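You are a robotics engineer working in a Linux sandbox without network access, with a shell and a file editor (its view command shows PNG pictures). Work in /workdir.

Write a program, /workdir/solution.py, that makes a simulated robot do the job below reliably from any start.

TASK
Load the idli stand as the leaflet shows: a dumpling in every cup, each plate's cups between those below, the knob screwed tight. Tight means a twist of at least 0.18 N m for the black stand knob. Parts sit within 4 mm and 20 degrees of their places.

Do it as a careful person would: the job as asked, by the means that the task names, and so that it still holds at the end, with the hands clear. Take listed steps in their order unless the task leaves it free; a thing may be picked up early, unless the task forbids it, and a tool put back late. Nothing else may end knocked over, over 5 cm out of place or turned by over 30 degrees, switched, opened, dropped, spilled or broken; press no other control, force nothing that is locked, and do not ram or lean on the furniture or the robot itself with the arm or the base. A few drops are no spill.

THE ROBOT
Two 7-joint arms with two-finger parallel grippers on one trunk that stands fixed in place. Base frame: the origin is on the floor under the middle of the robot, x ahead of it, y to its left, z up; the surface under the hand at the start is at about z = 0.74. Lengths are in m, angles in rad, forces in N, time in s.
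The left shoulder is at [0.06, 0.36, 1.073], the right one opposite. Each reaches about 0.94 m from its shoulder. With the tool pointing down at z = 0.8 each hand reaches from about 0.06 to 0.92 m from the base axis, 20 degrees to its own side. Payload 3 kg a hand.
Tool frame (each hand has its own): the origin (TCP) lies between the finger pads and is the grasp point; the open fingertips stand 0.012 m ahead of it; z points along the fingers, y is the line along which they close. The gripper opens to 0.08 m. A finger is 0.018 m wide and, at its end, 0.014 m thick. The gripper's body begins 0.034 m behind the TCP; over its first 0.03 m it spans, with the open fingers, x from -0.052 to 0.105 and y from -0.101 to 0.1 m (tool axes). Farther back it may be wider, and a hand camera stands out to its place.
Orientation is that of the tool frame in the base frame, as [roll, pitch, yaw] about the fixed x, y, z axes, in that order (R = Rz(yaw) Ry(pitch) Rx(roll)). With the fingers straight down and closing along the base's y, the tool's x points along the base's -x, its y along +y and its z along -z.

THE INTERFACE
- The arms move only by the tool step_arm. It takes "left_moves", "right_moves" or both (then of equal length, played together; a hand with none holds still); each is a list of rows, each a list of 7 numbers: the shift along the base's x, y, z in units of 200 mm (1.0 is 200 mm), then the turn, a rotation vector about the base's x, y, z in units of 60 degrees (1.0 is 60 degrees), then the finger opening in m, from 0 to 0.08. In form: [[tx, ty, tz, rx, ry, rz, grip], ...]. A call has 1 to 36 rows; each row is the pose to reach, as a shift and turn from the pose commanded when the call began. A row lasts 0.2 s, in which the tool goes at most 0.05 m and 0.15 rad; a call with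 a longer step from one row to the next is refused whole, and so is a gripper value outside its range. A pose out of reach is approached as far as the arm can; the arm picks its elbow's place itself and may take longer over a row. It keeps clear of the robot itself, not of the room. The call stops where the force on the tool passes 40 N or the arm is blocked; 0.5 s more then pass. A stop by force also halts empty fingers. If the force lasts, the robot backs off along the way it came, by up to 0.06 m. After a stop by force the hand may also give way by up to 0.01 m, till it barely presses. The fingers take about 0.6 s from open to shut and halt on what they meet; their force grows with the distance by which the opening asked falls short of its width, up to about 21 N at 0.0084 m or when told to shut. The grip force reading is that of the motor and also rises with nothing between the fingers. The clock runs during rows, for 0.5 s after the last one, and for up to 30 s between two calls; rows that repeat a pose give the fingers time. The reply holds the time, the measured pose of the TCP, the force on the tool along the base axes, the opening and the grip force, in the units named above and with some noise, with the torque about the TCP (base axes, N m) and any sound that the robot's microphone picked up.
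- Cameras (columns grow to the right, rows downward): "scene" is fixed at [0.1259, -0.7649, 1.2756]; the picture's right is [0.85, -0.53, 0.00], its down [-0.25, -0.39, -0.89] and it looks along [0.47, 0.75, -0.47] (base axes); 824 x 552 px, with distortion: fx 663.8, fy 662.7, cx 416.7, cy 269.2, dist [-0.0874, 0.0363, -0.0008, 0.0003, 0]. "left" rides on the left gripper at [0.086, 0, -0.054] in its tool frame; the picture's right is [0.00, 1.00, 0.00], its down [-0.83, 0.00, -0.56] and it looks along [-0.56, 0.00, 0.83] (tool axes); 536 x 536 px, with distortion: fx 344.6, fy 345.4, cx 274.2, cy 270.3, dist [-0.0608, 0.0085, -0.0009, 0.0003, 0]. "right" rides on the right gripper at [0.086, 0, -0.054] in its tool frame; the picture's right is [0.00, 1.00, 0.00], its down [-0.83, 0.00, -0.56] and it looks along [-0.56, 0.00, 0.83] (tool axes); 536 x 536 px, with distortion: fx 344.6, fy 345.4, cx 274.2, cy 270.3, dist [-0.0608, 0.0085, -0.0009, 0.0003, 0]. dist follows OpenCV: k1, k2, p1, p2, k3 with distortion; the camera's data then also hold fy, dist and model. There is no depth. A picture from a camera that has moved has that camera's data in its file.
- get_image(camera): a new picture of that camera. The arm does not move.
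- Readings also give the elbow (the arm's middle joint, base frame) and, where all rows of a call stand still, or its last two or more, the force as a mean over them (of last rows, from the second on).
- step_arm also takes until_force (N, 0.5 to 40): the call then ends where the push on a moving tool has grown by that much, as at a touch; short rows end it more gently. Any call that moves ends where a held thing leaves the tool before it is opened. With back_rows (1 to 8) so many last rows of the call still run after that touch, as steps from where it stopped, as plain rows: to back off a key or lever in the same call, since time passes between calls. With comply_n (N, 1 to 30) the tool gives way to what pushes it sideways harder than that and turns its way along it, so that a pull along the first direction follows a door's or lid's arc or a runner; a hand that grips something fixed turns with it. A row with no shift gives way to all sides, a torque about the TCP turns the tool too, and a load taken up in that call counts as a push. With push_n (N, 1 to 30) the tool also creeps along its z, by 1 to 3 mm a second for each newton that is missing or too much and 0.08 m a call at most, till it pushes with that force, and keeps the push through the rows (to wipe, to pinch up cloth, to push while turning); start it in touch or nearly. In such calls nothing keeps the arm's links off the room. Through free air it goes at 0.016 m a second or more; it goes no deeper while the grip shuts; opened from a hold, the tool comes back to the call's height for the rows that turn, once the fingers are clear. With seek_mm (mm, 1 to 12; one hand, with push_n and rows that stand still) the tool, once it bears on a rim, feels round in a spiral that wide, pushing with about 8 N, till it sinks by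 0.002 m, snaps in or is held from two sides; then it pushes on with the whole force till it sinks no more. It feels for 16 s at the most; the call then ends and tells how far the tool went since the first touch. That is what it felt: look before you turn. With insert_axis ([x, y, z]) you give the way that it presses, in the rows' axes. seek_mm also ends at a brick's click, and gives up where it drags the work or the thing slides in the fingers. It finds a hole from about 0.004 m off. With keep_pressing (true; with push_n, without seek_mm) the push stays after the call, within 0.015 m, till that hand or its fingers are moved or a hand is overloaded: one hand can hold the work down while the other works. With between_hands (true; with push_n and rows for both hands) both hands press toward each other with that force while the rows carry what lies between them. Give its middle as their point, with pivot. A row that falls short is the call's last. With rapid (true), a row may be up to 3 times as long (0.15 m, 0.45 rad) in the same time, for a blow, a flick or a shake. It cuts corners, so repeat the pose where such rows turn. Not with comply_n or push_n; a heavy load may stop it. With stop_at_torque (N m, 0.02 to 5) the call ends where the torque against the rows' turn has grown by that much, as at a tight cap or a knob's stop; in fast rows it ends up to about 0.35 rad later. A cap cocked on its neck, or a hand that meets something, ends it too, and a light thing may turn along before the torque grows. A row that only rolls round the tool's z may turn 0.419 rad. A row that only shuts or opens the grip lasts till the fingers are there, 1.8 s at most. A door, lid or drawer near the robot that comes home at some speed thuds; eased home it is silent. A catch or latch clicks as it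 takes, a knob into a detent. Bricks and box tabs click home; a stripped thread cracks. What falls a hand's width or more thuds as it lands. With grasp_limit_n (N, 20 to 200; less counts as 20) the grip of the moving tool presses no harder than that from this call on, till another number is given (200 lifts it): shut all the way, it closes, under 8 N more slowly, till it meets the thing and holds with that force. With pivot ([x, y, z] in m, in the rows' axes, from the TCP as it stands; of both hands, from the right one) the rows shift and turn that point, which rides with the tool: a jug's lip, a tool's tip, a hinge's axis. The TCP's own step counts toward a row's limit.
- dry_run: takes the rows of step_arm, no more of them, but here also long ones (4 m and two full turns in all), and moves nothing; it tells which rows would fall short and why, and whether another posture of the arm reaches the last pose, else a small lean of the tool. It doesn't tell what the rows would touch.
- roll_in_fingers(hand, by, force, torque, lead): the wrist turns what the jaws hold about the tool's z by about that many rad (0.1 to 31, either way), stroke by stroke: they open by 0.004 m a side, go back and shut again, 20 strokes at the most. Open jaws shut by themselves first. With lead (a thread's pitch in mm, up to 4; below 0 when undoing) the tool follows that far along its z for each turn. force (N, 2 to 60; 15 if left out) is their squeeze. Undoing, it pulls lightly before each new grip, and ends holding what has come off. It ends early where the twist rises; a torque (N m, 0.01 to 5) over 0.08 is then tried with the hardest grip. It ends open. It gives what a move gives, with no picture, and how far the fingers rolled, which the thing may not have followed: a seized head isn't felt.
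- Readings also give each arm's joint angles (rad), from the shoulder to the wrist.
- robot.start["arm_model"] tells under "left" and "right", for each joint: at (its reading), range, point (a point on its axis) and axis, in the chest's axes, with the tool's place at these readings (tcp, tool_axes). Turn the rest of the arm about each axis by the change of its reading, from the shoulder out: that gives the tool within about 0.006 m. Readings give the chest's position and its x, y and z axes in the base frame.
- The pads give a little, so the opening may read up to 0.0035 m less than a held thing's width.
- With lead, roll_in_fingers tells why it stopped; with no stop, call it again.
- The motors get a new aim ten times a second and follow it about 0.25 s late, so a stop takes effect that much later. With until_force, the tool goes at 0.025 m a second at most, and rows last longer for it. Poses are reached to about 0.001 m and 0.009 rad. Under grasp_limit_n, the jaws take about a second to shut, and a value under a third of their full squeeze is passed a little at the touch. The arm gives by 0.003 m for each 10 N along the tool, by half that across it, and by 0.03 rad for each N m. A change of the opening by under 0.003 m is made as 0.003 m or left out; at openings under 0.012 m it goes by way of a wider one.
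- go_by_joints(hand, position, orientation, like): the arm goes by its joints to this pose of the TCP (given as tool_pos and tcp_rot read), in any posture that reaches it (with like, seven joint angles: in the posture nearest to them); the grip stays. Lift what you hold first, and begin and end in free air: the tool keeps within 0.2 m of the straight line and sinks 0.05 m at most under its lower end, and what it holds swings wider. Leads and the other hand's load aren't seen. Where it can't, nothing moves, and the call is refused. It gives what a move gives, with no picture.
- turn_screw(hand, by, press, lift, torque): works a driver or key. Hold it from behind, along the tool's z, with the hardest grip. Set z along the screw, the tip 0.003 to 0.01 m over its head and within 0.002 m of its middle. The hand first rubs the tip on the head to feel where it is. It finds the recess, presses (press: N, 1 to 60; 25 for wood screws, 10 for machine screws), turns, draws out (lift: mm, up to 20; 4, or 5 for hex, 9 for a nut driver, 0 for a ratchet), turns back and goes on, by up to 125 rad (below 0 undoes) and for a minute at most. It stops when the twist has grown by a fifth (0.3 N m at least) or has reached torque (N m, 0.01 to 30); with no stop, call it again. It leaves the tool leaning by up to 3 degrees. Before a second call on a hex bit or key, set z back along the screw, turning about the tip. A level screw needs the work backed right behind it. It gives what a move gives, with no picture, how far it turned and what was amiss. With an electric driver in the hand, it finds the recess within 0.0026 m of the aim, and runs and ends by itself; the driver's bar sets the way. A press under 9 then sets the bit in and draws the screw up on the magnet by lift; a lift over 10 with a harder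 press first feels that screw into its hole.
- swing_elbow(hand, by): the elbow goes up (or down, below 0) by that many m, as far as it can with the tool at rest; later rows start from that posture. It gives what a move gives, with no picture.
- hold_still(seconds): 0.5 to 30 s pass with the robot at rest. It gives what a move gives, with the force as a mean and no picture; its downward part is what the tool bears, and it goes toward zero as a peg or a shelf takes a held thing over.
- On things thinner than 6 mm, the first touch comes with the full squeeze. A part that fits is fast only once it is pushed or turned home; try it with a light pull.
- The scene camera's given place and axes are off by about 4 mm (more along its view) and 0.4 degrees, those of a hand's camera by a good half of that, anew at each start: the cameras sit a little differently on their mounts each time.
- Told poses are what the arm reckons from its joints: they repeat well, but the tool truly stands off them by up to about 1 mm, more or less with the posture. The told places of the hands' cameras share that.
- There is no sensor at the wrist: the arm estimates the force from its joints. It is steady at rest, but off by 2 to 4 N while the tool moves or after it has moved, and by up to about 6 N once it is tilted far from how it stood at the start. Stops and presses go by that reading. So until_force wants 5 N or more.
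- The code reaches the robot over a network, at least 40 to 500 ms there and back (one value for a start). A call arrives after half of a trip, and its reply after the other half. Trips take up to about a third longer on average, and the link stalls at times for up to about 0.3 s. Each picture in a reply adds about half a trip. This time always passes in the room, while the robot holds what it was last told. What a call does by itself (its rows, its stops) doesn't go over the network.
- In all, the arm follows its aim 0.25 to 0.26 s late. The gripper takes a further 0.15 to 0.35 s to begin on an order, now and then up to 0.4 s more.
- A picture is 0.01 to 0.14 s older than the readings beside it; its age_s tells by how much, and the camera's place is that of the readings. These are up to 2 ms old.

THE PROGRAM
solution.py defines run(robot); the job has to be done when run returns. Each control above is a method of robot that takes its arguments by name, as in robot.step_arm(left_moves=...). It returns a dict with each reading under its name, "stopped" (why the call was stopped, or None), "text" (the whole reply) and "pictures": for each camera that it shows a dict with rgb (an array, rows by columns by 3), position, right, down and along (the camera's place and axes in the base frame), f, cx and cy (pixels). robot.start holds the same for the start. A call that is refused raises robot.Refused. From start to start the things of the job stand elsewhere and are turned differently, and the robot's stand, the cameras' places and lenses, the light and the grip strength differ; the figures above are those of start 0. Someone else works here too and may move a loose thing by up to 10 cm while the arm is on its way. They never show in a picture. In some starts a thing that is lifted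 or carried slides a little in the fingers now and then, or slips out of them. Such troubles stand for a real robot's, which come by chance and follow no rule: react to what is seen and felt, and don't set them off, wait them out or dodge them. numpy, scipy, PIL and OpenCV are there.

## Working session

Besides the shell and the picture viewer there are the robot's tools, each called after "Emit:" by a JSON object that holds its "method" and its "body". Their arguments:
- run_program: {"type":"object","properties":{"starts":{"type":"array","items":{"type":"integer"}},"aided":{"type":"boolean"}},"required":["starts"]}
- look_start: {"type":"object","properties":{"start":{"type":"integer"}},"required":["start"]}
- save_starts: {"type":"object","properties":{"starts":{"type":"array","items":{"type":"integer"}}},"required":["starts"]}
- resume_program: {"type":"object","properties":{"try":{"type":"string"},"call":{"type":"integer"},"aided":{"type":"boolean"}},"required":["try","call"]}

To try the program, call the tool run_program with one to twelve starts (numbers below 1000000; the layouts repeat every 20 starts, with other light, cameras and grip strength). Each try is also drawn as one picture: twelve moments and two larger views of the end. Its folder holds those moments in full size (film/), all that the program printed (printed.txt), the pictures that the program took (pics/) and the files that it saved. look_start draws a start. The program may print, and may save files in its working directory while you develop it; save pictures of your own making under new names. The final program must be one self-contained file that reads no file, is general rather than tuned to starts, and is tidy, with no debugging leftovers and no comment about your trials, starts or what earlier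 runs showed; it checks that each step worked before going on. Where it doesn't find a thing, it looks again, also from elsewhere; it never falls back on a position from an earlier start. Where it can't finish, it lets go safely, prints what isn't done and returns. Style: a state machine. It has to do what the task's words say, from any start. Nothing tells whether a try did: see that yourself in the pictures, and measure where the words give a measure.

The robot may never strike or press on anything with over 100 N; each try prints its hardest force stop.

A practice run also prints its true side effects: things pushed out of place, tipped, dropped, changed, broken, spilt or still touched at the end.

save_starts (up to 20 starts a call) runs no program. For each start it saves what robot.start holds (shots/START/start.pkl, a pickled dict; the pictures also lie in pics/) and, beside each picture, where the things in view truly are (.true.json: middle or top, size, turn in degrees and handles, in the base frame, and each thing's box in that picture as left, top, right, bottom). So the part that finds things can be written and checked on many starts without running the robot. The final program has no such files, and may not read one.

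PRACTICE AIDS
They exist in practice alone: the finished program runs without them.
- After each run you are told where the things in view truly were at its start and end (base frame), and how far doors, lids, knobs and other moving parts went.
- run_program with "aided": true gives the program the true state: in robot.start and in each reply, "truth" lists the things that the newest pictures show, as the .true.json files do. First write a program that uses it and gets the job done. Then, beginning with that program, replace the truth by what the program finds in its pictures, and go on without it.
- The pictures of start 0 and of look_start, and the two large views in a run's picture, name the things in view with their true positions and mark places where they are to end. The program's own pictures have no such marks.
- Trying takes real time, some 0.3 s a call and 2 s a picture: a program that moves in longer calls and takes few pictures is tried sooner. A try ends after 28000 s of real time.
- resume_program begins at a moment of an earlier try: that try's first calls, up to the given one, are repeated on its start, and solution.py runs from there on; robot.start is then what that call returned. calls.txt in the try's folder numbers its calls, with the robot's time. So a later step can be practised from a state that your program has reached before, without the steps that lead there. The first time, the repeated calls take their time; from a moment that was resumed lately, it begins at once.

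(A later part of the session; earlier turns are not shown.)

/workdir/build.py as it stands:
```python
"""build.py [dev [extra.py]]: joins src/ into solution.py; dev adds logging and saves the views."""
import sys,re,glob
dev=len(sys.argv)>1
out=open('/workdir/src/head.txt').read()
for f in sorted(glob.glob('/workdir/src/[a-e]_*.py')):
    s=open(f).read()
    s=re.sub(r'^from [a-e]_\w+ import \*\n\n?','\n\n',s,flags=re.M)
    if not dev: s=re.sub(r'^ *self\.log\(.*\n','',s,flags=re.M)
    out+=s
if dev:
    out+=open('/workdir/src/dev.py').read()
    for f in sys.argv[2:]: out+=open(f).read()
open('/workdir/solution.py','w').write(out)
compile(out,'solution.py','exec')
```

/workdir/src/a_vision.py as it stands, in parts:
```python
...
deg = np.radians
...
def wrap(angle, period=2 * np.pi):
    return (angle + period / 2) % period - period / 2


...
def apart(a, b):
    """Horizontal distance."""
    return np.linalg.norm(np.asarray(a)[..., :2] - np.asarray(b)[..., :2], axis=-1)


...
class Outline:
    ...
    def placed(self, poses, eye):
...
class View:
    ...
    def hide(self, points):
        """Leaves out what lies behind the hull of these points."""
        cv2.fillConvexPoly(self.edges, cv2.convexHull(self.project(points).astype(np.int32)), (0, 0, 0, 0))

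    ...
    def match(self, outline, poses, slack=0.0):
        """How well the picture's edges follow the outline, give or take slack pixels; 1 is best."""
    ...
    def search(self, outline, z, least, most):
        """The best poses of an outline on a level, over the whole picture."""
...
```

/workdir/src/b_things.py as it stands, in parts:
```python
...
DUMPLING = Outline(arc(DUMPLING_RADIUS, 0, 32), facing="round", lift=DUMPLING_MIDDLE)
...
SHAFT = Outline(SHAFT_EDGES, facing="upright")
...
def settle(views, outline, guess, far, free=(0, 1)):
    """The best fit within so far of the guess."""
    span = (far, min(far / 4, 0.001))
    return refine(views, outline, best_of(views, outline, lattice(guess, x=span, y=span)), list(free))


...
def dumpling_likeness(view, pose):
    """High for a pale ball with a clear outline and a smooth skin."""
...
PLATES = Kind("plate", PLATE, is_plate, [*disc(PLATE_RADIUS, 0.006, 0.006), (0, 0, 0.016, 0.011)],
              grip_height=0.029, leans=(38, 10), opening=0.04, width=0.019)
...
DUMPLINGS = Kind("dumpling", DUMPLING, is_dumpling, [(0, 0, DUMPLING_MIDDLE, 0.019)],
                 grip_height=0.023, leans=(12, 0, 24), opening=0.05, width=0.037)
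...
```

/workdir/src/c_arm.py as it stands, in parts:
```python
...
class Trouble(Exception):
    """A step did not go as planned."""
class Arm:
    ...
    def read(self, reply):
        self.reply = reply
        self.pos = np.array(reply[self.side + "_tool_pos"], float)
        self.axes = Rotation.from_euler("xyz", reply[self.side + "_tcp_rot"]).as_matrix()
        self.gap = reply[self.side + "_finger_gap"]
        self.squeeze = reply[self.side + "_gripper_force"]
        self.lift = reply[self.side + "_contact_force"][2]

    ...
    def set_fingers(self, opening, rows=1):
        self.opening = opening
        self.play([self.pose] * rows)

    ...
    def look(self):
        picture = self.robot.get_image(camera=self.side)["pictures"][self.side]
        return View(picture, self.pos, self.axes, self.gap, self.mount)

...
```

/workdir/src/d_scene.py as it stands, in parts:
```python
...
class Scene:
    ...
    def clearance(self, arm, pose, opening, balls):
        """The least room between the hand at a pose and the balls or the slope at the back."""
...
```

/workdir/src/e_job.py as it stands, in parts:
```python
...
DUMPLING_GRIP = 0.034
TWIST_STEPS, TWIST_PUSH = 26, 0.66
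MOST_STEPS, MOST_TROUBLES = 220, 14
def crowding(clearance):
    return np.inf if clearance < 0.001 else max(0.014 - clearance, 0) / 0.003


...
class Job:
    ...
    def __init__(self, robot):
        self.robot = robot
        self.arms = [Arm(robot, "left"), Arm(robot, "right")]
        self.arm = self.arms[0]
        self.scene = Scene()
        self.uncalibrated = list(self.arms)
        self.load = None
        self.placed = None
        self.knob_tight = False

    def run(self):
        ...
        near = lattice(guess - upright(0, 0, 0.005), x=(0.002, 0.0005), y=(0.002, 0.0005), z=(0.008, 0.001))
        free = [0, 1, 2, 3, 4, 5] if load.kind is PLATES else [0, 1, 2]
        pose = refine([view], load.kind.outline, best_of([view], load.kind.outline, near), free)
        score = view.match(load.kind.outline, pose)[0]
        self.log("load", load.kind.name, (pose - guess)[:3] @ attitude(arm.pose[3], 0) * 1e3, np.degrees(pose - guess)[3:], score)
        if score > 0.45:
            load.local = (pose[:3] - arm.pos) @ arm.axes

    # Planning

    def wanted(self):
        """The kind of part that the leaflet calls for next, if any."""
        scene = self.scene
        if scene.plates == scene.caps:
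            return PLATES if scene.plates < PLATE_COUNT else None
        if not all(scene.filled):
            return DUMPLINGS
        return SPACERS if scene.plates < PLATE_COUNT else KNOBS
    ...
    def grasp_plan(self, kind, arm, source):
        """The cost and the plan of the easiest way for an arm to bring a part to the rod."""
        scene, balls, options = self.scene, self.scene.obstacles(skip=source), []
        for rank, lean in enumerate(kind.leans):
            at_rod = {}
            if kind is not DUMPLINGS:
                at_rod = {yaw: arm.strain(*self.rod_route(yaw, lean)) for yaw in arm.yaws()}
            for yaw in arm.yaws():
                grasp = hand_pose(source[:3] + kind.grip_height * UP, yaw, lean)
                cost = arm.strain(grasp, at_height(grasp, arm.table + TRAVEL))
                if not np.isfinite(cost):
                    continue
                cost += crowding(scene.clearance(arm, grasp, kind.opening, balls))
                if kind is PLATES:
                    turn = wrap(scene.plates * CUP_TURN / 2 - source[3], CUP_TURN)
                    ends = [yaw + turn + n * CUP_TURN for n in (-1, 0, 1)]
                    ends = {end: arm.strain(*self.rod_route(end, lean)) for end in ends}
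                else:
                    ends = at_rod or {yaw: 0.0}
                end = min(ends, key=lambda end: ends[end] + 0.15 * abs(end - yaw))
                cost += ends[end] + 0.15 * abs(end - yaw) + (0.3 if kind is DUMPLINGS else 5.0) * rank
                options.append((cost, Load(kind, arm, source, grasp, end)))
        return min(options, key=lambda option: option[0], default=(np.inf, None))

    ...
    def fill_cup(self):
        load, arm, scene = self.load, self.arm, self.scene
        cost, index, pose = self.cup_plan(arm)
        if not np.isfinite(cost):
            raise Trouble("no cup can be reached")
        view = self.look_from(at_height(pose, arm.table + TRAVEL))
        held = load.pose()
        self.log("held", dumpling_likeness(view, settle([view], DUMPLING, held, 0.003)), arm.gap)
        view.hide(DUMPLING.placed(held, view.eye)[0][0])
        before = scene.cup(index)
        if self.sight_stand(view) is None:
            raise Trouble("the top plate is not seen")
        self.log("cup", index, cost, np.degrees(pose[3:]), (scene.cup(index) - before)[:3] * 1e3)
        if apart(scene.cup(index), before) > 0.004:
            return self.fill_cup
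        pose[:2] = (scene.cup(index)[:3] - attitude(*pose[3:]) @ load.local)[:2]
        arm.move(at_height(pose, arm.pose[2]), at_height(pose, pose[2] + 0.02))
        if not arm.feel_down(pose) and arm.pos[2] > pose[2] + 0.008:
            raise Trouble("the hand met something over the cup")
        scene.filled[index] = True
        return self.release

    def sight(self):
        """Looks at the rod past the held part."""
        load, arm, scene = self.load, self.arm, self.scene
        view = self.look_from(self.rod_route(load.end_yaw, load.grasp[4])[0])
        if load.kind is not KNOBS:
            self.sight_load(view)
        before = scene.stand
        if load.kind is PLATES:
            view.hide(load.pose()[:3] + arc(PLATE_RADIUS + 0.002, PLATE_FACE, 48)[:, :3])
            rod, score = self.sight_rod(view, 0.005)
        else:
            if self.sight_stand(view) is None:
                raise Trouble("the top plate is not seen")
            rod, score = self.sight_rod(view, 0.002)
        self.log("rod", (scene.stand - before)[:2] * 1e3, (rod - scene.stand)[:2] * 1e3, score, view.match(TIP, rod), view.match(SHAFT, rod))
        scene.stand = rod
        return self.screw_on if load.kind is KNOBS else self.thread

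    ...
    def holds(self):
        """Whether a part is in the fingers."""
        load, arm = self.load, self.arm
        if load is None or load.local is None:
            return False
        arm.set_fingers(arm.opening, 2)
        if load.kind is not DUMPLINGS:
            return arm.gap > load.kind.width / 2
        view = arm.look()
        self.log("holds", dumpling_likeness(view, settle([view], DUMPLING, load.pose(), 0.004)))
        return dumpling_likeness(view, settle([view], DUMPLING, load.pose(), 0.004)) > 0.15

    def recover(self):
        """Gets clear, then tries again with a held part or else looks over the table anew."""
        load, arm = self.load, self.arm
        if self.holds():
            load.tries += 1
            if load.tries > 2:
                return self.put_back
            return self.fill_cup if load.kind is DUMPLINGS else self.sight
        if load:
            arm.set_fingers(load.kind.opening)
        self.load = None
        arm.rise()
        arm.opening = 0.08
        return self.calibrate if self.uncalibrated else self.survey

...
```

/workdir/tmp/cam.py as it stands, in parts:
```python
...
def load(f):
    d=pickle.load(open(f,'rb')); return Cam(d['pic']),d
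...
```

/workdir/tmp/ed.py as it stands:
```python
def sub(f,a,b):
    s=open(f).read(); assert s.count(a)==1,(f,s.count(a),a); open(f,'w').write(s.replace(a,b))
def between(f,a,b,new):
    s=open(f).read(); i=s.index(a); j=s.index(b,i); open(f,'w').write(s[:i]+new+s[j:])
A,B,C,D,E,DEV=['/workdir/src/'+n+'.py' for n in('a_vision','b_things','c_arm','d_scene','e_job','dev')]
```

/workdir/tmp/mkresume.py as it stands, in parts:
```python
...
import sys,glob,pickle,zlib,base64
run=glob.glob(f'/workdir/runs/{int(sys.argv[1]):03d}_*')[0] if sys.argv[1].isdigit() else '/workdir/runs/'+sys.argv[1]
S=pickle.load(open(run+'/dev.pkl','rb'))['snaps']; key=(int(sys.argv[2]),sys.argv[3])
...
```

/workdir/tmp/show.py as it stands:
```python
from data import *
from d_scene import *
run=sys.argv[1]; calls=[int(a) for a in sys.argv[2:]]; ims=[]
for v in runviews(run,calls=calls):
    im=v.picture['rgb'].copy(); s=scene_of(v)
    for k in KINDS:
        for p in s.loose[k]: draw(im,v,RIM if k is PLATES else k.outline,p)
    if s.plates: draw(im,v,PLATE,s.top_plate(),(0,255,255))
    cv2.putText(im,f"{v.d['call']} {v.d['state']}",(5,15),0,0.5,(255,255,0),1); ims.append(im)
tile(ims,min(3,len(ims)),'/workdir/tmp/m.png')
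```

```bash
cd /workdir && PYTHONPATH=tmp python - <<'EOF'
from ed import *
sub(E,'TWIST_STEPS, TWIST_PUSH = 26,','TWIST_STEPS, TWIST_PUSH = 30,')
sub(E,'''        self.placed = None
        self.knob_tight''','''        self.placed = None
        self.failed_grasps = []
        self.knob_tight''')
sub(E,'''                cost += crowding(scene.clearance(arm, grasp, kind.opening, balls))
''','''                cost += crowding(scene.clearance(arm, grasp, kind.opening, balls))
                cost += 3 * sum(apart(grasp, failed) < 0.02 and abs(wrap(yaw - failed[3], np.pi)) < deg(40)
                                for failed in self.failed_grasps)
''')
sub(E,'''        if load:
            arm.set_fingers(load.kind.opening)
''','''        if load:
            self.failed_grasps.append(load.grasp)
            arm.set_fingers(load.kind.opening)
''')
sub(E,'''        held = load.pose()
        self.log("held", dumpling_likeness(view, settle([view], DUMPLING, held, 0.003)), arm.gap)
        view.hide(DUMPLING.placed(held, view.eye)[0][0])
''','''        if not self.shows_dumpling(view):
            raise Trouble("the dumpling is not in the fingers")
        view.hide(DUMPLING.placed(load.pose(), view.eye)[0][0])
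''')
sub(E,'''        if load.kind is not DUMPLINGS:
            return arm.gap > load.kind.width / 2
        view = arm.look()
        self.log("holds", dumpling_likeness(view, settle([view], DUMPLING, load.pose(), 0.004)))
        return dumpling_likeness(view, settle([view], DUMPLING, load.pose(), 0.004)) > 0.15
''','''        return self.shows_dumpling(arm.look()) if load.kind is DUMPLINGS else arm.gap > load.kind.width / 2
''')
sub(E,'''    # Planning
''','''    def shows_dumpling(self, view):
        """Whether a dumpling is seen between the fingers."""
        pose = settle([view], DUMPLING, self.load.pose(), 0.004)
        self.log("held", dumpling_likeness(view, pose), self.arm.gap, self.arm.squeeze, (pose - self.load.pose())[:2] * 1e3)
        return dumpling_likeness(view, pose) > 0.2

    # Planning
''')
sub(E,'''        scene.stand = rod
        return self.screw_on''','''        if load.kind is PLATES and view.match(SHAFT, rod)[0] < 0.45:
            raise Trouble("the rod is not seen")
        scene.stand = rod
        return self.screw_on''')
EOF
python build.py dev; grep -h " rod " runs/014_start0/log.txt | cut -c1-150
```

```text
  57 rod [0 0] [-0.894 -0.921] 0.5874 [0.503] [0.863]
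 131 rod [0.338 -0.291] [0.65 -0.29] 0.6676 [0.576] [0.928]
 151 rod [0 0] [0.761 -0.645] 0.6404 [0.546] [0.915]
 223 rod [-0.356 0.603] [-0.315 0.538] 0.7152 [0.66] [0.977]
 261 rod [0 0] [2.44 5.3] 0.3027 [0.164] [0.671]
 351 rod [-0.8 -0.613] [0.0587 0.0776] 0.6199 [0.554] [0.77]
 389 rod [0 0] [0.392 -0.672] 0.5908 [0.515] [0.694]
 457 rod [-1.04 -0.776] [0.719 0.96] 0.2738 [0.543] [0.155]
```

Emit:
{"method": "run_program", "body": {"starts": [1,2,3]}}

```text
start 1: the program ran to its end; ended at 1278 s after 527 calls; force stops 0; side effects: none; picture: runs/027_start1/film.png
truly, at the start (base frame, m): idli stand middle [0.596, 0.13, 0.826], turned -105.0 degrees; idli plate middle [0.477, 0.471, 0.756], turned -90.0 degrees; rice dumpling middle [0.529, 0.344, 0.761], turned -90.0 degrees; rice dumpling middle [0.604, 0.344, 0.761], turned -40.0 degrees; rice dumpling middle [0.679, 0.344, 0.761], turned 10.0 degrees; steel spacer middle [0.439, 0.342, 0.754], turned -90.0 degrees; idli plate middle [0.47, -0.24, 0.756], turned -73.0 degrees; rice dumpling middle [0.518, -0.112, 0.761], turned -68.0 degrees; rice dumpling middle [0.593, -0.11, 0.761], turned -18.0 degrees; rice dumpling middle [0.668, -0.108, 0.761], turned 32.0 degrees; steel spacer middle [0.428, -0.112, 0.754], turned -88.0 degrees; idli plate middle [0.651, 0.471, 0.756], turned -60.0 degrees; rice dumpling middle [0.529, 0.274, 0.761], turned -50.0 degrees; rice dumpling middle [0.604, 0.274, 0.761], turned 0.0 degrees; rice dumpling middle [0.679, 0.274, 0.761], turned 50.0 degrees; steel spacer middle [0.484, 0.068, 0.75], turned -144.0 degrees
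truly, at the end (base frame, m): idli stand middle [0.6, 0.132, 0.826], turned -111.0 degrees; idli plate middle [0.6, 0.132, 0.81], turned -42.0 degrees; rice dumpling middle [0.631, 0.164, 0.817], turned -76.0 degrees; idli plate middle [0.601, 0.131, 0.89], turned -37.0 degrees; rice dumpling middle [0.627, 0.166, 0.897], turned 145.0 degrees; rice dumpling middle [0.559, 0.136, 0.897], turned -12.0 degrees; rice dumpling middle [0.62, 0.092, 0.897], turned 85.0 degrees; idli plate middle [0.6, 0.131, 0.77], turned -102.0 degrees; rice dumpling middle [0.586, 0.172, 0.777], turned -101.0 degrees; idli plate middle [0.6, 0.131, 0.85], turned 28.0 degrees; rice dumpling middle [0.581, 0.168, 0.857], turned 106.0 degrees; rice dumpling middle [0.577, 0.094, 0.857], turned 122.0 degrees; black stand knob middle [0.6, 0.132, 0.916], turned -75.0 degrees; red tray middle [0.564, 0.397, 0.746], turned -90.0 degrees
approach: no spacer is seen where it can be gripped
approach: no spacer is seen where it can be gripped
grip: the fingers did not close on the dumpling

start 2: the program ran to its end; ended at 1151 s after 556 calls; force stops 0; side effects: none; picture: runs/027_start2/film.png
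truly, at the start (base frame, m): idli stand middle [0.514, 0.046, 0.826], turned -91.0 degrees; idli plate middle [0.421, 0.425, 0.756], turned -89.0 degrees; rice dumpling middle [0.474, 0.299, 0.761], turned -89.0 degrees; rice dumpling middle [0.549, 0.3, 0.761], turned -39.0 degrees; rice dumpling middle [0.624, 0.301, 0.761], turned 11.0 degrees; steel spacer middle [0.385, 0.295, 0.754], turned -89.0 degrees; idli plate middle [0.422, -0.294, 0.756], turned -73.0 degrees; rice dumpling middle [0.47, -0.166, 0.761], turned -68.0 degrees; rice dumpling middle [0.545, -0.163, 0.761], turned -18.0 degrees; rice dumpling middle [0.62, -0.161, 0.761], turned 32.0 degrees; steel spacer middle [0.38, -0.166, 0.754], turned -88.0 degrees; idli plate middle [0.595, 0.428, 0.756], turned -59.0 degrees; rice dumpling middle [0.486, 0.212, 0.761], turned 123.0 degrees; rice dumpling middle [0.551, 0.23, 0.761], turned 1.0 degrees; rice dumpling middle [0.621, 0.218, 0.761], turned 36.0 degrees; steel spacer middle [0.41, 0.054, 0.75], turned 136.0 degrees
truly, at the end (base frame, m): idli stand middle [0.503, 0.046, 0.826], turned -102.0 degrees; idli plate middle [0.502, 0.045, 0.85], turned -97.0 degrees; rice dumpling middle [0.477, 0.01, 0.857], turned -82.0 degrees; idli plate middle [0.502, 0.046, 0.89], turned -52.0 degrees; rice dumpling middle [0.465, 0.058, 0.897], turned -77.0 degrees; rice dumpling middle [0.538, 0.069, 0.897], turned -12.0 degrees; rice dumpling middle [0.509, 0.0, 0.897], turned 80.0 degrees; idli plate middle [0.502, 0.046, 0.77], turned -101.0 degrees; rice dumpling middle [0.474, 0.012, 0.777], turned -60.0 degrees; rice dumpling middle [0.459, 0.054, 0.817], turned -112.0 degrees; idli plate middle [0.502, 0.046, 0.81], turned -43.0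 degrees; rice dumpling middle [0.515, 0.004, 0.817], turned -6.0 degrees; black stand knob middle [0.503, 0.046, 0.916], turned 9.0 degrees; red tray middle [0.509, 0.352, 0.746], turned -89.0 degrees
screw_on: the knob does not go onto the rod
screw_on: the knob does not go onto the rod

start 3: the program ran to its end; ended at 1061 s after 467 calls; force stops 0; side effects: none; picture: runs/027_start3/film.png
truly, at the start (base frame, m): idli stand middle [0.538, 0.02, 0.826], turned -100.0 degrees; idli plate middle [0.402, 0.369, 0.756], turned -89.0 degrees; rice dumpling middle [0.455, 0.243, 0.761], turned -89.0 degrees; rice dumpling middle [0.53, 0.244, 0.761], turned -39.0 degrees; rice dumpling middle [0.605, 0.244, 0.761], turned 11.0 degrees; steel spacer middle [0.365, 0.24, 0.754], turned -89.0 degrees; idli plate middle [0.42, -0.328, 0.756], turned -79.0 degrees; rice dumpling middle [0.481, -0.205, 0.761], turned -74.0 degrees; rice dumpling middle [0.556, -0.211, 0.761], turned -24.0 degrees; rice dumpling middle [0.63, -0.216, 0.761], turned 26.0 degrees; steel spacer middle [0.391, -0.197, 0.754], turned -94.0 degrees; idli plate middle [0.576, 0.371, 0.756], turned -59.0 degrees; rice dumpling middle [0.456, 0.173, 0.761], turned -49.0 degrees; rice dumpling middle [0.531, 0.174, 0.761], turned 1.0 degrees; rice dumpling middle [0.606, 0.174, 0.761], turned 51.0 degrees; steel spacer middle [0.441, 0.033, 0.75], turned 165.0 degrees
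truly, at the end (base frame, m): idli stand middle [0.54, 0.019, 0.826], turned -102.0 degrees; idli plate middle [0.54, 0.019, 0.89], turned -34.0 degrees; rice dumpling middle [0.563, 0.055, 0.897], turned -49.0 degrees; rice dumpling middle [0.496, 0.021, 0.897], turned -69.0 degrees; rice dumpling middle [0.558, -0.02, 0.897], turned -19.0 degrees; idli plate middle [0.539, 0.02, 0.85], turned -94.0 degrees; rice dumpling middle [0.514, -0.017, 0.857], turned 167.0 degrees; rice dumpling middle [0.52, 0.058, 0.857], turned 97.0 degrees; idli plate middle [0.54, 0.019, 0.77], turned -92.0 degrees; idli plate middle [0.54, 0.019, 0.81], turned -34.0 degrees; black stand knob middle [0.54, 0.019, 0.916], turned -137.0 degrees; red tray middle [0.49, 0.296, 0.746], turned -89.0 degrees; red tray middle [0.512, -0.261, 0.746], turned -94.0 degrees
sight: the rod is not seen
```

```bash
cd /workdir; cat > tmp/sum.py <<'EOF'
"""sum.py RUN: a short digest of each start's log."""
import sys,glob,re,numpy as np
for d in sorted(glob.glob(f'/workdir/runs/{int(sys.argv[1]):03d}_*')):
    L=open(d+'/log.txt').read().splitlines(); print('==',d.split('/')[-1],L[-1])
    num=lambda l:[float(x) for x in re.findall(r'-?\d+\.?\d*(?:e-?\d+)?',l)]
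    yaws=[];last=None
    for l in L:
        if ' inspect plate' in l: yaws.append(re.search(r'yaw (\S+)',l).group(1))
    print(' plate yaws',[round((float(y)-60*k+60)%120-60,1) for k,y in enumerate(yaws)])
    print(' rod',[re.sub(r'^ *\d+ rod \[.*?\] ','',l) for l in L if ' rod [' in l and '!' not in l][:0], 'pokes',sum(' poke ' in l for l in L))
    g=[num(l)[1:4] for l in L if ' grip dumpling' in l]; print(' dumpling gaps',[round(x[0]*1e3,1) for x in g],'force',min(x[2] for x in g),max(x[2] for x in g))
    h=[num(l)[1] for l in L if ' held ' in l]; print(' held',min(h),max(h),'squeeze',[num(l)[3] for l in L if ' grip plate' in l][:1])
    t=[num(l) for l in L if ' twist ' in l and '!' not in l]
    if t: print(' twist n',len(t),'mean8',[round(x[2],2) for x in t[7::4]],t[-1][2],'z',t[0][3],t[-1][3])
    for l in L:
        if 'TROUBLE' in l or 'Traceback' in l or ('!' in l and 'changed by as much' not in l and 'rose to the torque' not in l) or 'heard' in l: print('  ',l[:200])
EOF
python tmp/sum.py 27
```

```text
== 027_start1 cpu 224
 plate yaws [-5.7, -5.6, 4.5, 0.7]
 rod [] pokes 8
 dumpling gaps [34.5, 34.5, 34.5, 34.2, 34.5, 34.5, 34.5, 34.5, 34.5, 33.6, 34.8, 31.5, 34.2] force 1.0 22.8
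 held 0.5112 0.8172 squeeze [35.8]
 twist n 24 mean8 [0.05, 0.06, 0.07, 0.15, 0.26] 0.2559 z 928.0 929.4
    289 TROUBLE approach: no spacer is seen where it can be gripped
    308 TROUBLE approach: no spacer is seen where it can be gripped
    404 TROUBLE grip: the fingers did not close on the dumpling
== 027_start2 cpu 148
 plate yaws [0.1, -0.3, 5.4, -9.1]
 rod [] pokes 25
 dumpling gaps [34.4, 34.4, 34.4, 34.4, 34.4, 34.4, 34.0, 34.4, 34.4, 34.0, 34.4, 34.4] force 0.8 2.3
 held 0.4466 0.7582 squeeze [36.0]
 twist n 26 mean8 [0.1, 0.14, 0.13, 0.16, 0.2] 0.2507 z 931.0 928.9
    417 TROUBLE screw_on: the knob does not go onto the rod
    457 TROUBLE screw_on: the knob does not go onto the rod
== 027_start3 cpu 144
 plate yaws [0.0, -1.0, 0.1, -0.3]
 rod [] pokes 8
 dumpling gaps [34.4, 34.4, 34.3, 34.2, 34.3, 34.3, 34.3, 34.4, 34.4, 34.4, 34.4, 34.3] force 0.6 2.3
 held 0.3497 0.7925 squeeze [34.0]
 twist n 25 mean8 [0.03, 0.09, 0.13, 0.14, 0.23] 0.2514 z 927.0 929.3
    320 TROUBLE sight: the rod is not seen
```

```bash
cd /workdir && grep -v "changed by as much" runs/027_start1/log.txt | grep -n "grip plate\|grip spacer\|grip knob" | cut -c1-120; grep -h "grip plate" runs/014_start0/log.txt; grep -v "changed by as much" runs/027_start1/log.txt | awk '$1>=270 && $1<=440' | cut -c1-220
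```

```text
5:  55 grip plate 0.0171 0 35.8 [652 471 773]
27: 125 grip spacer 0.0171 0 35.8 [484 68.1 763]
34: 145 grip plate 0.0174 0 36.2 [478 471 773]
56: 210 grip spacer 0.0171 0 36.3 [439 342 768]
63: 230 grip plate 0.0174 0 35.8 [643 -234 774]
91: 334 grip spacer 0.0171 0 35.5 [427 -114 767]
98: 353 grip plate 0.0183 0 36.8 [469 -240 773]
125: 448 grip knob 0.0327 0 35.8 [446 -65.6 771]
132: 497 grip knob 0.0327 0 35.7 [598 130 930]
 274 inspect dumpling dz -0.439 yaw 124.9 at [595 129] [0.785] [0.831 0.89 0.24] off [2.32 1.26 0] collar 0.1495 knob 0.2798 1100
 276 approach dumpling right [0.516 -0.0432 0.743 0] [40 12] 40 [-0.484 0.902 0 0]
 279 grip dumpling 0.0345 0.0352 1.3 [515 -42.8 766]
 282 held 0.5755 0.0345 0.8 [0.921 -0.875]
 282 cup 2 1.598 [-25 12] [-0.245 -1.13 0]
 289 inspect dumpling dz -1.246 yaw 125 at [595 130] [0.835] [0.83 0.894 0.838] off [2.45 1.51 2.1] collar 0.2984 knob 0.2646 1110
 289 TROUBLE approach: no spacer is seen where it can be gripped
 306 survey {'plate': 1, 'spacer': 1, 'dumpling': 5, 'knob': 1} [0.596 0.129 0.74] 0.7515
 308 inspect None dz -0.6914 yaw 124.5 at [597 129] [0.893] [0.876 0.751 0.783] off [1.93 0.867 1.67] collar 0.06873 knob 0.1751 1110
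 308 TROUBLE approach: no spacer is seen where it can be gripped
 325 survey {'plate': 1, 'spacer': 1, 'dumpling': 6, 'knob': 1} [0.596 0.129 0.739] 0.7515
 327 inspect None dz -1.358 yaw 124.9 at [596 129] [0.814] [0.833 0.894 0.841] off [2.53 1.57 2.18] collar 0.3691 knob 0.2717 1110
 330 approach spacer right [0.427 -0.113 0.743 0] [-85 38] -60 [-0.418 -0.117 0 0]
 334 grip spacer 0.0171 0 35.5 [427 -114 767]
 337 load spacer [0.723 -0.846 0.0292] [0 0 0] 0.7706
 337 rod [-0.954 -0.468] [-0.434 0.756] 0.5403 [0.325] [0.701]
 341 poke [-0.573 0.0409 5.47] [-0.107 -0.58 -10.4] [-0.2, 3.3, 0.1]
 342 down True [0.11 -0.64 -0.237] None [-0.1, 2.9, -0.2]
 347 inspect spacer dz -0.7749 yaw 124.9 at [596 130] [0.813] [0.817 0.886 0.805] off [2.3 1.37 1.93] collar 0.5716 knob 0.2669 1111
 349 approach plate right [0.471 -0.242 0.741 0.298] [100 38] 142.9 [-1.98 2.29 3.38 -1.1]
 353 grip plate 0.0183 0 36.8 [469 -240 773]
 356 load plate [-0.476 0.311 -0.206] [-0.304 -0.192 -0.266] 0.8201
 356 rod [0 0] [1.09 -0.263] 0.4554 [0.384] [0.757]
 361 poke [0 0.607 3.63] [-0.135 0.835 -8.47] [-5.7, -0.6, 0.3]
 362 down True [0.0242 -0.116 1.22] None [-3.1, -0.1, -0.4]
 367 inspect plate dz -0.558 yaw 60.65 at [597 129] [0.801] [0.129 0.302 0.0395] off [0 0 0] collar 0.04935 knob 0.2419 0000
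 369 approach dumpling right [0.594 -0.11 0.743 0] [25 12] 25 [-1.49 -0.377 0 0]
 372 grip dumpling 0.0336 0.0349 1.9 [594 -110 767]
 375 held 0.7202 0.0336 1.6 [-4.07 -1.98]
 375 cup 1 0.008277 [40 0] [0.548 0.0953 0]
 384 inspect dumpling dz 0.308 yaw 61.15 at [596 130] [0.693] [0.099 0.79 0.157] off [0 3.06 0] collar 0.1839 knob 0.1616 0100
 386 approach dumpling right [0.669 -0.106 0.743 0] [25 12] 25 [-1.45 -0.941 0 0]
 389 grip dumpling 0.0348 0.0356 1.3 [668 -107 767]
 392 held 0.7946 0.0348 1.4 [-0.534 -3.54]
 392 cup 2 0.08034 [85 0] [0.9 -1.86 0]
 399 inspect dumpling dz -0.8606 yaw 60.64 at [598 129] [0.84] [0.19 0.883 0.808] off [0 1.51 0.87] collar 0.1426 knob 0.3139 0110
 401 approach dumpling right [0.519 -0.113 0.743 0] [30 12] 30 [-1.61 1.24 0 0]
 404 grip dumpling 0.0315 0.0349 22.8 [518 -112 767]
 404 TROUBLE grip: the fingers did not close on the dumpling
 423 survey {'plate': 0, 'spacer': 0, 'dumpling': 3, 'knob': 1} [0.597 0.129 0.74] 0.7515
 425 inspect None dz 0.002843 yaw 60.24 at [598 129] [0.861] [0.0115 0.882 0.85] off [0 1.44 1.41] collar 0.2607 knob 0.2487 0110
 428 approach dumpling right [0.518 -0.113 0.744 0] [-10 12] -10 [0.198 0.987 -0.247 0]
 431 grip dumpling 0.0342 0.0352 1.2 [519 -112 767]
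 435 held 0.6734 0.0342 1.4 [-0.729 0.0672]
 435 cup 0 0.628 [210 12] [-0.932 -0.439 0]
```

```bash
cd /workdir && for s in 1 2 3; do echo == $s; grep -v "changed by as much" runs/027_start$s/log.txt | sed -n '/approach knob/,$p' | grep -v " twist " | cut -c1-200; grep " twist " runs/027_start$s/log.txt | grep -v '!' | awk '{printf "%.2f/%s ",$3,$5}'; echo; done
```

```text
== 1
 444 approach knob right [0.446 -0.0689 0.743 0] [135 0] 135 [-0.926 3.53 0 0]
 448 grip knob 0.0327 0 35.8 [446 -65.6 771]
 451 rod [1.29 -1.04] [-1.2 1.21] 0.5383 [0.67] [0.124]
 456 poke [0 -0.654 2.2] [0.27 0.406 -4.2] [-0.3, 1.5, 1.0]
 462 inspect None dz -1.358 yaw 60.01 at [598 130] [0.796] [0.706 0.87 0.779] off [0.576 0.896 0.807] collar 0.04953 knob 0.8154 1111
 494 idle right 95 0.02033 0.06253 [-0.05 -0.12 -0.09 0.01 -0.05 -0.07 0.01 0.03 0.07 -0.1 -0.03 0.05 0.13 0.06 0.03 0.02 0.08 0 0.06 0 0.03 0.05 0.11 0.1 0.07 0.04 0.02 -0.01 0.1 0.06]
 497 grip knob 0.0327 0 35.7 [598 130 930]
 523 eased 929.5 -1.3
 526 inspect None dz -1.844 yaw 53.81 at [600 132] [0.778] [0.595 0.876 0.794] off [1.11 1.16 0.689] collar 0.04269 knob 0.8141 1111
cpu 224
0.00/928] 0.10/929.8 0.05/929.8 -0.03/930 0.10/930 0.04/929.9 0.02/929.9 0.08/929.9 0.07/929.9 0.08/929.9 0.06/929.9 0.03/929.8 0.09/929.8 0.09/929.7 0.03/929.7 0.14/929.7 0.19/929.7 0.21/929.7 0.31/929.6 0.13/929.6 0.21/929.6 0.37/929.6 0.29/929.6 0.34/929.4 
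== 2
 374 approach knob left [0.395 -0.097 0.743 0] [-80 0] -80 [0.03 0.663 0.727 0]
 378 grip knob 0.0326 0 36.5 [396 -96.4 771]
 381 rod [0 -0.459] [0.122 0.258] 0.3787 [0.465] [0.0696]
 386 poke [0.269 -0.587 3.6] [0.579 -0.54 -1.6] [1.1, -1.9, -3.4]
 391 poke [0.0162 -0.132 4.5] [2.94 -0.565 2.6] [-0.2, 0.5, -2.0]
 396 poke [-0.863 -0.497 3.3] [1.04 0.735 2.3] [-0.7, -0.8, -1.2]
 401 poke [-0.163 -0.0972 2.7] [-1.79 1.03 -1.7] [-0.6, -2.0, -1.2]
 406 poke [0.206 -0.471 3.3] [-1.79 -0.771 2.7] [0.9, 0.7, -2.0]
 411 poke [-0.0939 0.461 3.2] [-0.383 -2.25 2.4] [-0.7, -0.3, -3.2]
 416 poke [0.0441 -0.114 2.8] [1.1 -2.22 2.4] [-0.7, -0.4, -0.9]
 417 TROUBLE screw_on: the knob does not go onto the rod
 421 rod [-3.61 4.16] [0.161 -0.614] 0.5918 [0.744] [0.197]
 426 poke [-0.526 -0.233 3.1] [0.532 -0.35 -1.7] [0.8, -0.4, -1.9]
 431 poke [-0.0264 0.167 2.9] [2.17 0.0669 2.6] [0.9, -0.6, -0.6]
 436 poke [-0.374 0.195 2.6] [0.573 1.52 2.1] [0.4, -0.6, -2.1]
 441 poke [0.0207 -0.274 3.6] [-1.53 1.07 -1.8] [-1.9, -1.3, -2.7]
 446 poke [-0.28 0.358 3.3] [-2.39 0.911 0.903] [1.0, 0.2, -1.3]
 451 poke [0.337 -0.301 3.7] [-1.2 -1.86 2.7] [0.4, 1.0, -0.4]
 456 poke [0.257 -0.215 3] [1.2 -1.96 2.6] [1.0, 0.1, -1.8]
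 457 TROUBLE screw_on: the knob does not go onto the rod
 461 rod [-4.02 3.05] [0.0876 -0.69] 0.5403 [0.654] [0.0119]
 466 poke [-0.0757 -0.105 2.9] [0.205 -0.0901 -1.7] [1.5, -3.1, -0.9]
 471 poke [-1.08 0 3.1] [1.62 0.294 1.4] [0.7, -1.0, -1.0]
 476 poke [0.115 0.225 3.2] [0.659 2.22 -1.8] [0.0, 2.2, -2.8]
 481 poke [0.575 -0.502 3.6] [-0.379 2.62 -1.9] [1.5, 1.7, -0.3]
 487 inspect None dz -0.6401 yaw 44.75 at [500 47.7] [0.822] [0.797 0.429 0.61] off [2.93 3.12 2.43] collar 0.0987 knob 0.7737 1111
 489 inspect None dz -0.7769 yaw 44.89 at [501 47.4] [0.818] [0.772 0.857 0.728] off [2.48 3.56 2.07] collar 0.08868 knob 0.7923 1111
 521 idle left 15 0.1143 0.07548 [0.21 0.09 0.12 0.15 0.03 0.09 0.24 0.14 0.03 0.18 0.11 0.22 0.02 0.11 0.26 0.08 0.09 0.18 0.04 0.19 0.2 0.08 -0.06 0.08 0.13 0.09 0.07 0.14 -0.03 0.15]
 524 grip knob 0.0326 0 35.8 [500 48.1 931]
 552 eased 928.9 -2.2
 555 inspect None dz -0.8973 yaw 37.99 at [502 43.9] [0.803] [0.696 0.855 0.725] off [2.67 3.74 2.18] collar 0.1142 knob 0.7851 1111
cpu 148
0.00/931] 0.04/931.3 0.10/931.2 0.09/931.1 0.26/931.1 0.07/931.1 -0.00/931.1 0.17/931.1 0.15/931.1 0.06/931.1 0.25/931.1 0.16/931 0.15/931 0.08/931 0.14/931 0.08/931 0.18/931 0.18/931 0.22/931 0.26/930.7 0.19/930.3 0.15/929.9 0.17/929.4 0.25/929 0.37/929 0.43/928.9 
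== 3
 381 approach knob right [0.395 -0.133 0.744 0] [35 0] 35 [-1.16 -1.26 0.127 0]
 385 grip knob 0.0326 0 33.9 [394 -135 771]
 388 rod [-2.24 -2.66] [0.298 0.745] 0.3274 [0.412] [0.136]
 393 poke [-0.631 -0.371 3.1] [0.213 0.559 -4.4] [-0.5, 0.9, 1.4]
 399 inspect None dz -1.302 yaw 58.17 at [538 17.5] [0.775] [0.652 0.858 0.747] off [2.22 1.82 1.78] collar -0.07952 knob 0.8135 1111
 431 idle right 90 -0.1477 0.06259 [-0.11 -0.19 -0.03 -0.12 -0.1 -0.17 -0.08 -0.22 -0.12 -0.05 -0.12 -0.29 -0.22 -0.19 -0.11 -0.13 -0.15 -0.1 -0.21 -0.14 -0.23 -0.21 -0.08 -0.15 -0.27 -0.1 -0.15 -0.16
 434 grip knob 0.0326 0 33.8 [539 17.8 932]
 461 eased 929.3 0.2
 464 inspect None dz -1.374 yaw 55.53 at [539 18.4] [0.753] [0.548 0.859 0.761] off [2.2 1.87 1.93] collar 0.05869 knob 0.8178 1111
 466 inspect None dz -1.046 yaw 55.44 at [539 18.2] [0.78] [0.716 0.773 0.903] off [1.23 1.96 1.21] collar -0.04411 knob 0.8452 1111
cpu 144
0.00/927] -0.12/931.6 -0.00/931.6 0.01/931.6 0.02/931.6 0.02/931.5 0.05/931.5 0.23/931.5 0.24/931.2 0.01/931.2 -0.01/931.2 0.17/931.1 0.16/931.1 0.21/931.1 0.11/931 0.17/931 0.09/930.9 0.07/930.8 0.16/930.6 0.14/930.3 0.23/930.1 0.40/930 0.29/929.8 0.48/929.4 0.26/929.3 
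```

```bash
cd /workdir && for s in 1 2 3; do echo == $s; grep -v "changed by as much" runs/027_start$s/log.txt | awk '/approach plate/{p=1} p{print} /inspect plate/{p=0}' | cut -c1-135 | grep -v "grip plate"; done
```

```text
== 1
  51 approach plate left [0.652 0.472 0.743 0.525] [90 38] 59.92 [-0.667 -0.34 1.23 -0.813]
  58 load plate [-1.96 -2.12 0.337] [-0.268 1.9 1.45] 0.2931
  58 rod [0 0] [-0.325 -1.62] 0.6558 [0.607] [0.934]
  62 poke [-1.12 0.434 3.01] [0.666 0.0433 -9.99] [0.5, -0.3, -1.4]
  63 down True [0.116 -0.247 -0.164] None [-1.5, -2.4, -0.7]
  68 inspect plate dz -0.1124 yaw -5.678 at [595 130] [0.72] [0.0664 0.0414 -0.0186] off [0 0 0] collar 0.1499 knob 0.1664 0000
 141 approach plate left [0.476 0.472 0.742 0] [15 38] 74.91 [1.68 0.0242 2.69 0.57]
 148 load plate [1.32 -2.7 0.669] [-0.681 -2.24 0.575] 0.231
 148 rod [0 0] [-0.186 -0.622] 0.4974 [0.479] [0.596]
 152 poke [-0.21 0.179 2.71] [-0.41 0.279 -10.5] [1.1, 0.3, -0.9]
 153 down True [0.801 -0.404 -0.446] None [-0.4, -1.1, -0.1]
 158 inspect plate dz -0.2936 yaw 54.41 at [595 130] [0.769] [0.145 0.101 0.108] off [0 0 0] collar -0.04309 knob 0.3508 0000
 226 approach plate right [0.645 -0.237 0.744 0.816] [75 38] 148.3 [-1.71 2.4 0.349 6.77]
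 233 load plate [-1.6 -1.38 -0.674] [0.284 -0.833 -0.665] 0.2508
 233 rod [0 0] [0.669 -0.852] 0.4504 [0.275] [0.793]
 238 poke [0.458 0.731 2.34] [0.0203 -0.306 -10.9] [-3.4, 0.9, -0.8]
 239 down True [-0.226 -0.572 -0.157] None [-2.0, -1.1, -1.1]
 244 inspect plate dz -0.03364 yaw 124.5 at [595 129] [0.756] [0.108 0.0829 0.224] off [0 0 0] collar 0.2124 knob 0.2297 0000
 349 approach plate right [0.471 -0.242 0.741 0.298] [100 38] 142.9 [-1.98 2.29 3.38 -1.1]
 356 load plate [-0.476 0.311 -0.206] [-0.304 -0.192 -0.266] 0.8201
 356 rod [0 0] [1.09 -0.263] 0.4554 [0.384] [0.757]
 361 poke [0 0.607 3.63] [-0.135 0.835 -8.47] [-5.7, -0.6, 0.3]
 362 down True [0.0242 -0.116 1.22] None [-3.1, -0.1, -0.4]
 367 inspect plate dz -0.558 yaw 60.65 at [597 129] [0.801] [0.129 0.302 0.0395] off [0 0 0] collar 0.04935 knob 0.2419 0000
== 2
  50 approach plate left [0.595 0.426 0.743 0.54] [80 38] 49.06 [-0.159 1.31 2.1 0]
  57 load plate [-0.163 0.602 -0.731] [0.167 0.234 -0.215] 0.8327
  57 rod [0 0] [-0.981 -0.868] 0.6989 [0.688] [0.883]
  61 poke [0.15 -0.266 3.4] [0.25 0.334 -10.2] [4.8, 1.7, -2.1]
  62 down True [0.572 -0.245 0] None [2.3, 1.4, -0.5]
  67 inspect plate dz -0.266 yaw 0.1482 at [514 43] [0.86] [0.376 0.3 0.274] off [0 0 0] collar 0.1091 knob 0.01916 0000
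 140 approach plate right [0.596 -0.293 0.746 0.815] [-80 38] -66.71 [-0.635 2.87 -1.37 1.57]
 147 load plate [0.343 -0.32 -0.0537] [-0.287 0.157 -0.412] 0.5077
 147 rod [0 0] [0.707 1.11] 0.2986 [0.199] [0.593]
 151 poke [0.146 -0.112 2.93] [0.281 -0.397 -9.87] [1.3, -0.8, 2.4]
 152 down True [0.415 -0.366 0.531] None [1.8, -0.5, 4.4]
 157 inspect plate dz -0.6285 yaw 59.72 at [513 45.1] [0.692] [0.0755 0.247 0.253] off [0 0 0] collar 0.02999 knob 0.1199 0000
 224 approach plate left [0.419 0.423 0.742 0.0153] [30 38] 29.12 [2.4 1.51 3.12 1.92]
 231 load plate [-0.383 2.43 1.58] [-0.0876 0.448 -2.91] 0.1978
 231 rod [0 0] [-1.08 -0.532] 0.5166 [0.485] [0.751]
 235 poke [-0.434 0.511 2.47] [0.595 0.509 -10.3] [6.0, 2.3, -1.9]
 236 down True [1.02 0.224 0.0636] None [1.0, -0.6, -0.5]
 241 inspect plate dz -0.2486 yaw 5.389 at [513 42] [0.879] [0.278 0.246 0.275] off [0 0 0] collar 0.135 knob 0.0904 0000
 308 approach plate right [0.42 -0.299 0.745 0.292] [75 38] 118.3 [0.815 4.58 -1.28 2.77]
 315 load plate [0.315 0.257 1.38] [0.162 -3.4 -0.0477] 0.211
 315 rod [0 0] [0.843 -0.868] 0.4099 [0.293] [0.859]
 319 poke [-0.161 0.9 3.42] [-0.161 0.7 -10.5] [-1.9, 2.4, 0.1]
 326 inspect plate dz -0.7641 yaw 50.92 at [512 43.3] [0.698] [0.189 0.209 0.0638] off [0 0 0] collar 0.2277 knob 0.02969 0000
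== 3
  50 approach plate left [0.578 0.372 0.746 0.533] [65 38] 34.45 [-2.5 -0.0494 -1.23 -0.154]
  57 load plate [0.417 1.3 -0.9] [0.0704 0.11 -0.363] 0.8283
  57 rod [0 0] [-0.893 0.268] 0.5824 [0.506] [0.885]
  61 poke [-0.163 0.684 2.49] [-0.0634 -0.0165 -10.5] [-1.0, 1.9, 1.1]
  62 down True [0.545 -0.254 -0.173] None [-0.2, 1.7, 2.5]
  67 inspect plate dz -0.4176 yaw 0.03186 at [538 20.1] [0.845] [0.412 0.249 0.342] off [0 0 0] collar 0.06993 knob 0.02197 0000
 141 approach plate right [0.594 -0.344 0.741 0.715] [95 38] 114.1 [-1.58 4.18 4.14 -1.42]
 148 load plate [-0.741 0.642 -0.38] [-0.197 0.523 0.454] 0.8272
 148 rod [0 0] [0.707 0.0799] 0.7576 [0.733] [0.854]
 152 poke [-0.0831 -0.137 2.66] [0.179 0.398 -10.1] [0.4, 2.2, 1.1]
 153 down True [-0.447 0.396 0.0623] None [-0.5, 1.0, 0.9]
 158 inspect plate dz -0.586 yaw 58.98 at [538 17.8] [0.736] [0.283 0.138 0.168] off [0 0 0] collar 0.1524 knob 0.07533 0000
 227 approach plate right [0.418 -0.331 0.742 0.191] [-30 38] -40.97 [1.45 2.08 3.07 -2.38]
 234 load plate [0.332 -0.226 -0.371] [0.215 0.151 0.897] 0.7682
 234 rod [0 0] [-0.523 0.915] 0.6836 [0.593] [0.913]
 238 poke [-0.334 0.0237 2.87] [0.266 -0.576 -10.4] [1.6, 0.0, -2.4]
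 239 down True [1 -0.225 -0.21] None [-0.1, -1.4, -0.4]
 244 inspect plate dz -0.49 yaw 0.1473 at [537 19] [0.778] [0.112 0.159 0.0124] off [0 0 0] collar -0.1324 knob 0.266 0000
 313 approach plate left [0.403 0.37 0.745 0] [0 38] 59.53 [-0.86 -0.215 0.761 -1.42]
 320 load plate [-0.454 1.03 -1.36] [-0.27 1.23 -0.34] 0.5005
 320 rod [0 0] [-0.793 -0.143] 0.6208 [0.751] [0.319]
 320 TROUBLE sight: the rod is not seen
 323 load plate [0.0307 -0.118 0] [-0.313 1.23 -0.39] 0.4916
 323 rod [0 0] [-0.703 -0.217] 0.5371 [0.521] [0.617]
 327 poke [-0.289 0.34 2.37] [0.735 -0.0197 -9.93] [-1.2, 1.9, 1.5]
 333 inspect plate dz 0.1937 yaw 59.74 at [539 19.1] [0.771] [0.228 0.143 0.185] off [0 0 0] collar 0.04683 knob 0.3633 0000
```

```bash
cd /workdir/tmp && cat > t30.py <<'EOF'
import pickle,numpy as np
np.set_printoptions(precision=3,suppress=True,linewidth=150)
S=pickle.load(open('/workdir/runs/027_start1/dev.pkl','rb'))['snaps']
for k in S:
    if k[1]=='approach' and 280<k[0]<430:
        print(k,{n:[tuple((p[:3]*1e3).round().astype(int).tolist()) for p in v] for n,v in S[k]['scene']['loose'].items()})
EOF
python t30.py; grep -n "" ../runs/027_start1/calls.txt | sed -n 290,327p | grep get_image | cut -d: -f2 | cut -d' ' -f1 | tr '\n' ' '
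```

```text
(289, 'approach') {'plate': [(469, -244, 743)], 'spacer': [(426, -116, 740)], 'dumpling': [(669, -107, 743), (594, -109, 743), (518, -112, 743), (320, 229, 740), (319, 509, 740)], 'knob': [(445, -66, 743)]}
(308, 'approach') {'plate': [(470, -244, 742)], 'spacer': [(427, -115, 740)], 'dumpling': [(669, -108, 744), (518, -112, 744), (320, 230, 740), (593, -110, 744), (320, 509, 740)], 'knob': [(445, -69, 740)]}
(327, 'approach') {'plate': [(471, -242, 741)], 'spacer': [(427, -113, 743)], 'dumpling': [(669, -108, 743), (592, -111, 743), (518, -111, 743), (318, 23, 739), (319, 229, 740), (320, 506, 740)], 'knob': [(445, -65, 743)]}
(347, 'approach') {'plate': [(471, -242, 741)], 'spacer': [], 'dumpling': [(669, -108, 743), (594, -110, 743), (518, -112, 743), (318, 23, 739), (319, 229, 740), (320, 506, 740)], 'knob': [(444, -65, 743)]}
(367, 'approach') {'plate': [], 'spacer': [], 'dumpling': [(519, -115, 743), (669, -108, 743), (594, -110, 743), (318, 23, 739), (319, 229, 740), (320, 506, 740)], 'knob': [(445, -69, 743)]}
(384, 'approach') {'plate': [], 'spacer': [], 'dumpling': [(519, -114, 743), (669, -106, 743), (318, 23, 739), (319, 229, 740), (320, 506, 740)], 'knob': [(445, -69, 743)]}
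(399, 'approach') {'plate': [], 'spacer': [], 'dumpling': [(519, -113, 743), (318, 23, 739), (319, 229, 740), (320, 506, 740)], 'knob': [(446, -67, 743)]}
(425, 'approach') {'plate': [], 'spacer': [], 'dumpling': [(518, -113, 744), (319, 230, 740), (319, 507, 740)], 'knob': [(445, -66, 744)]}
291 293 295 297 300 302 304 306 308 310 312 314 316 319 321 323 325 327 
```

```bash
cd /workdir/tmp && python show.py 027_start1 293 295 297 302 304 306
```

```text
(no output)
```

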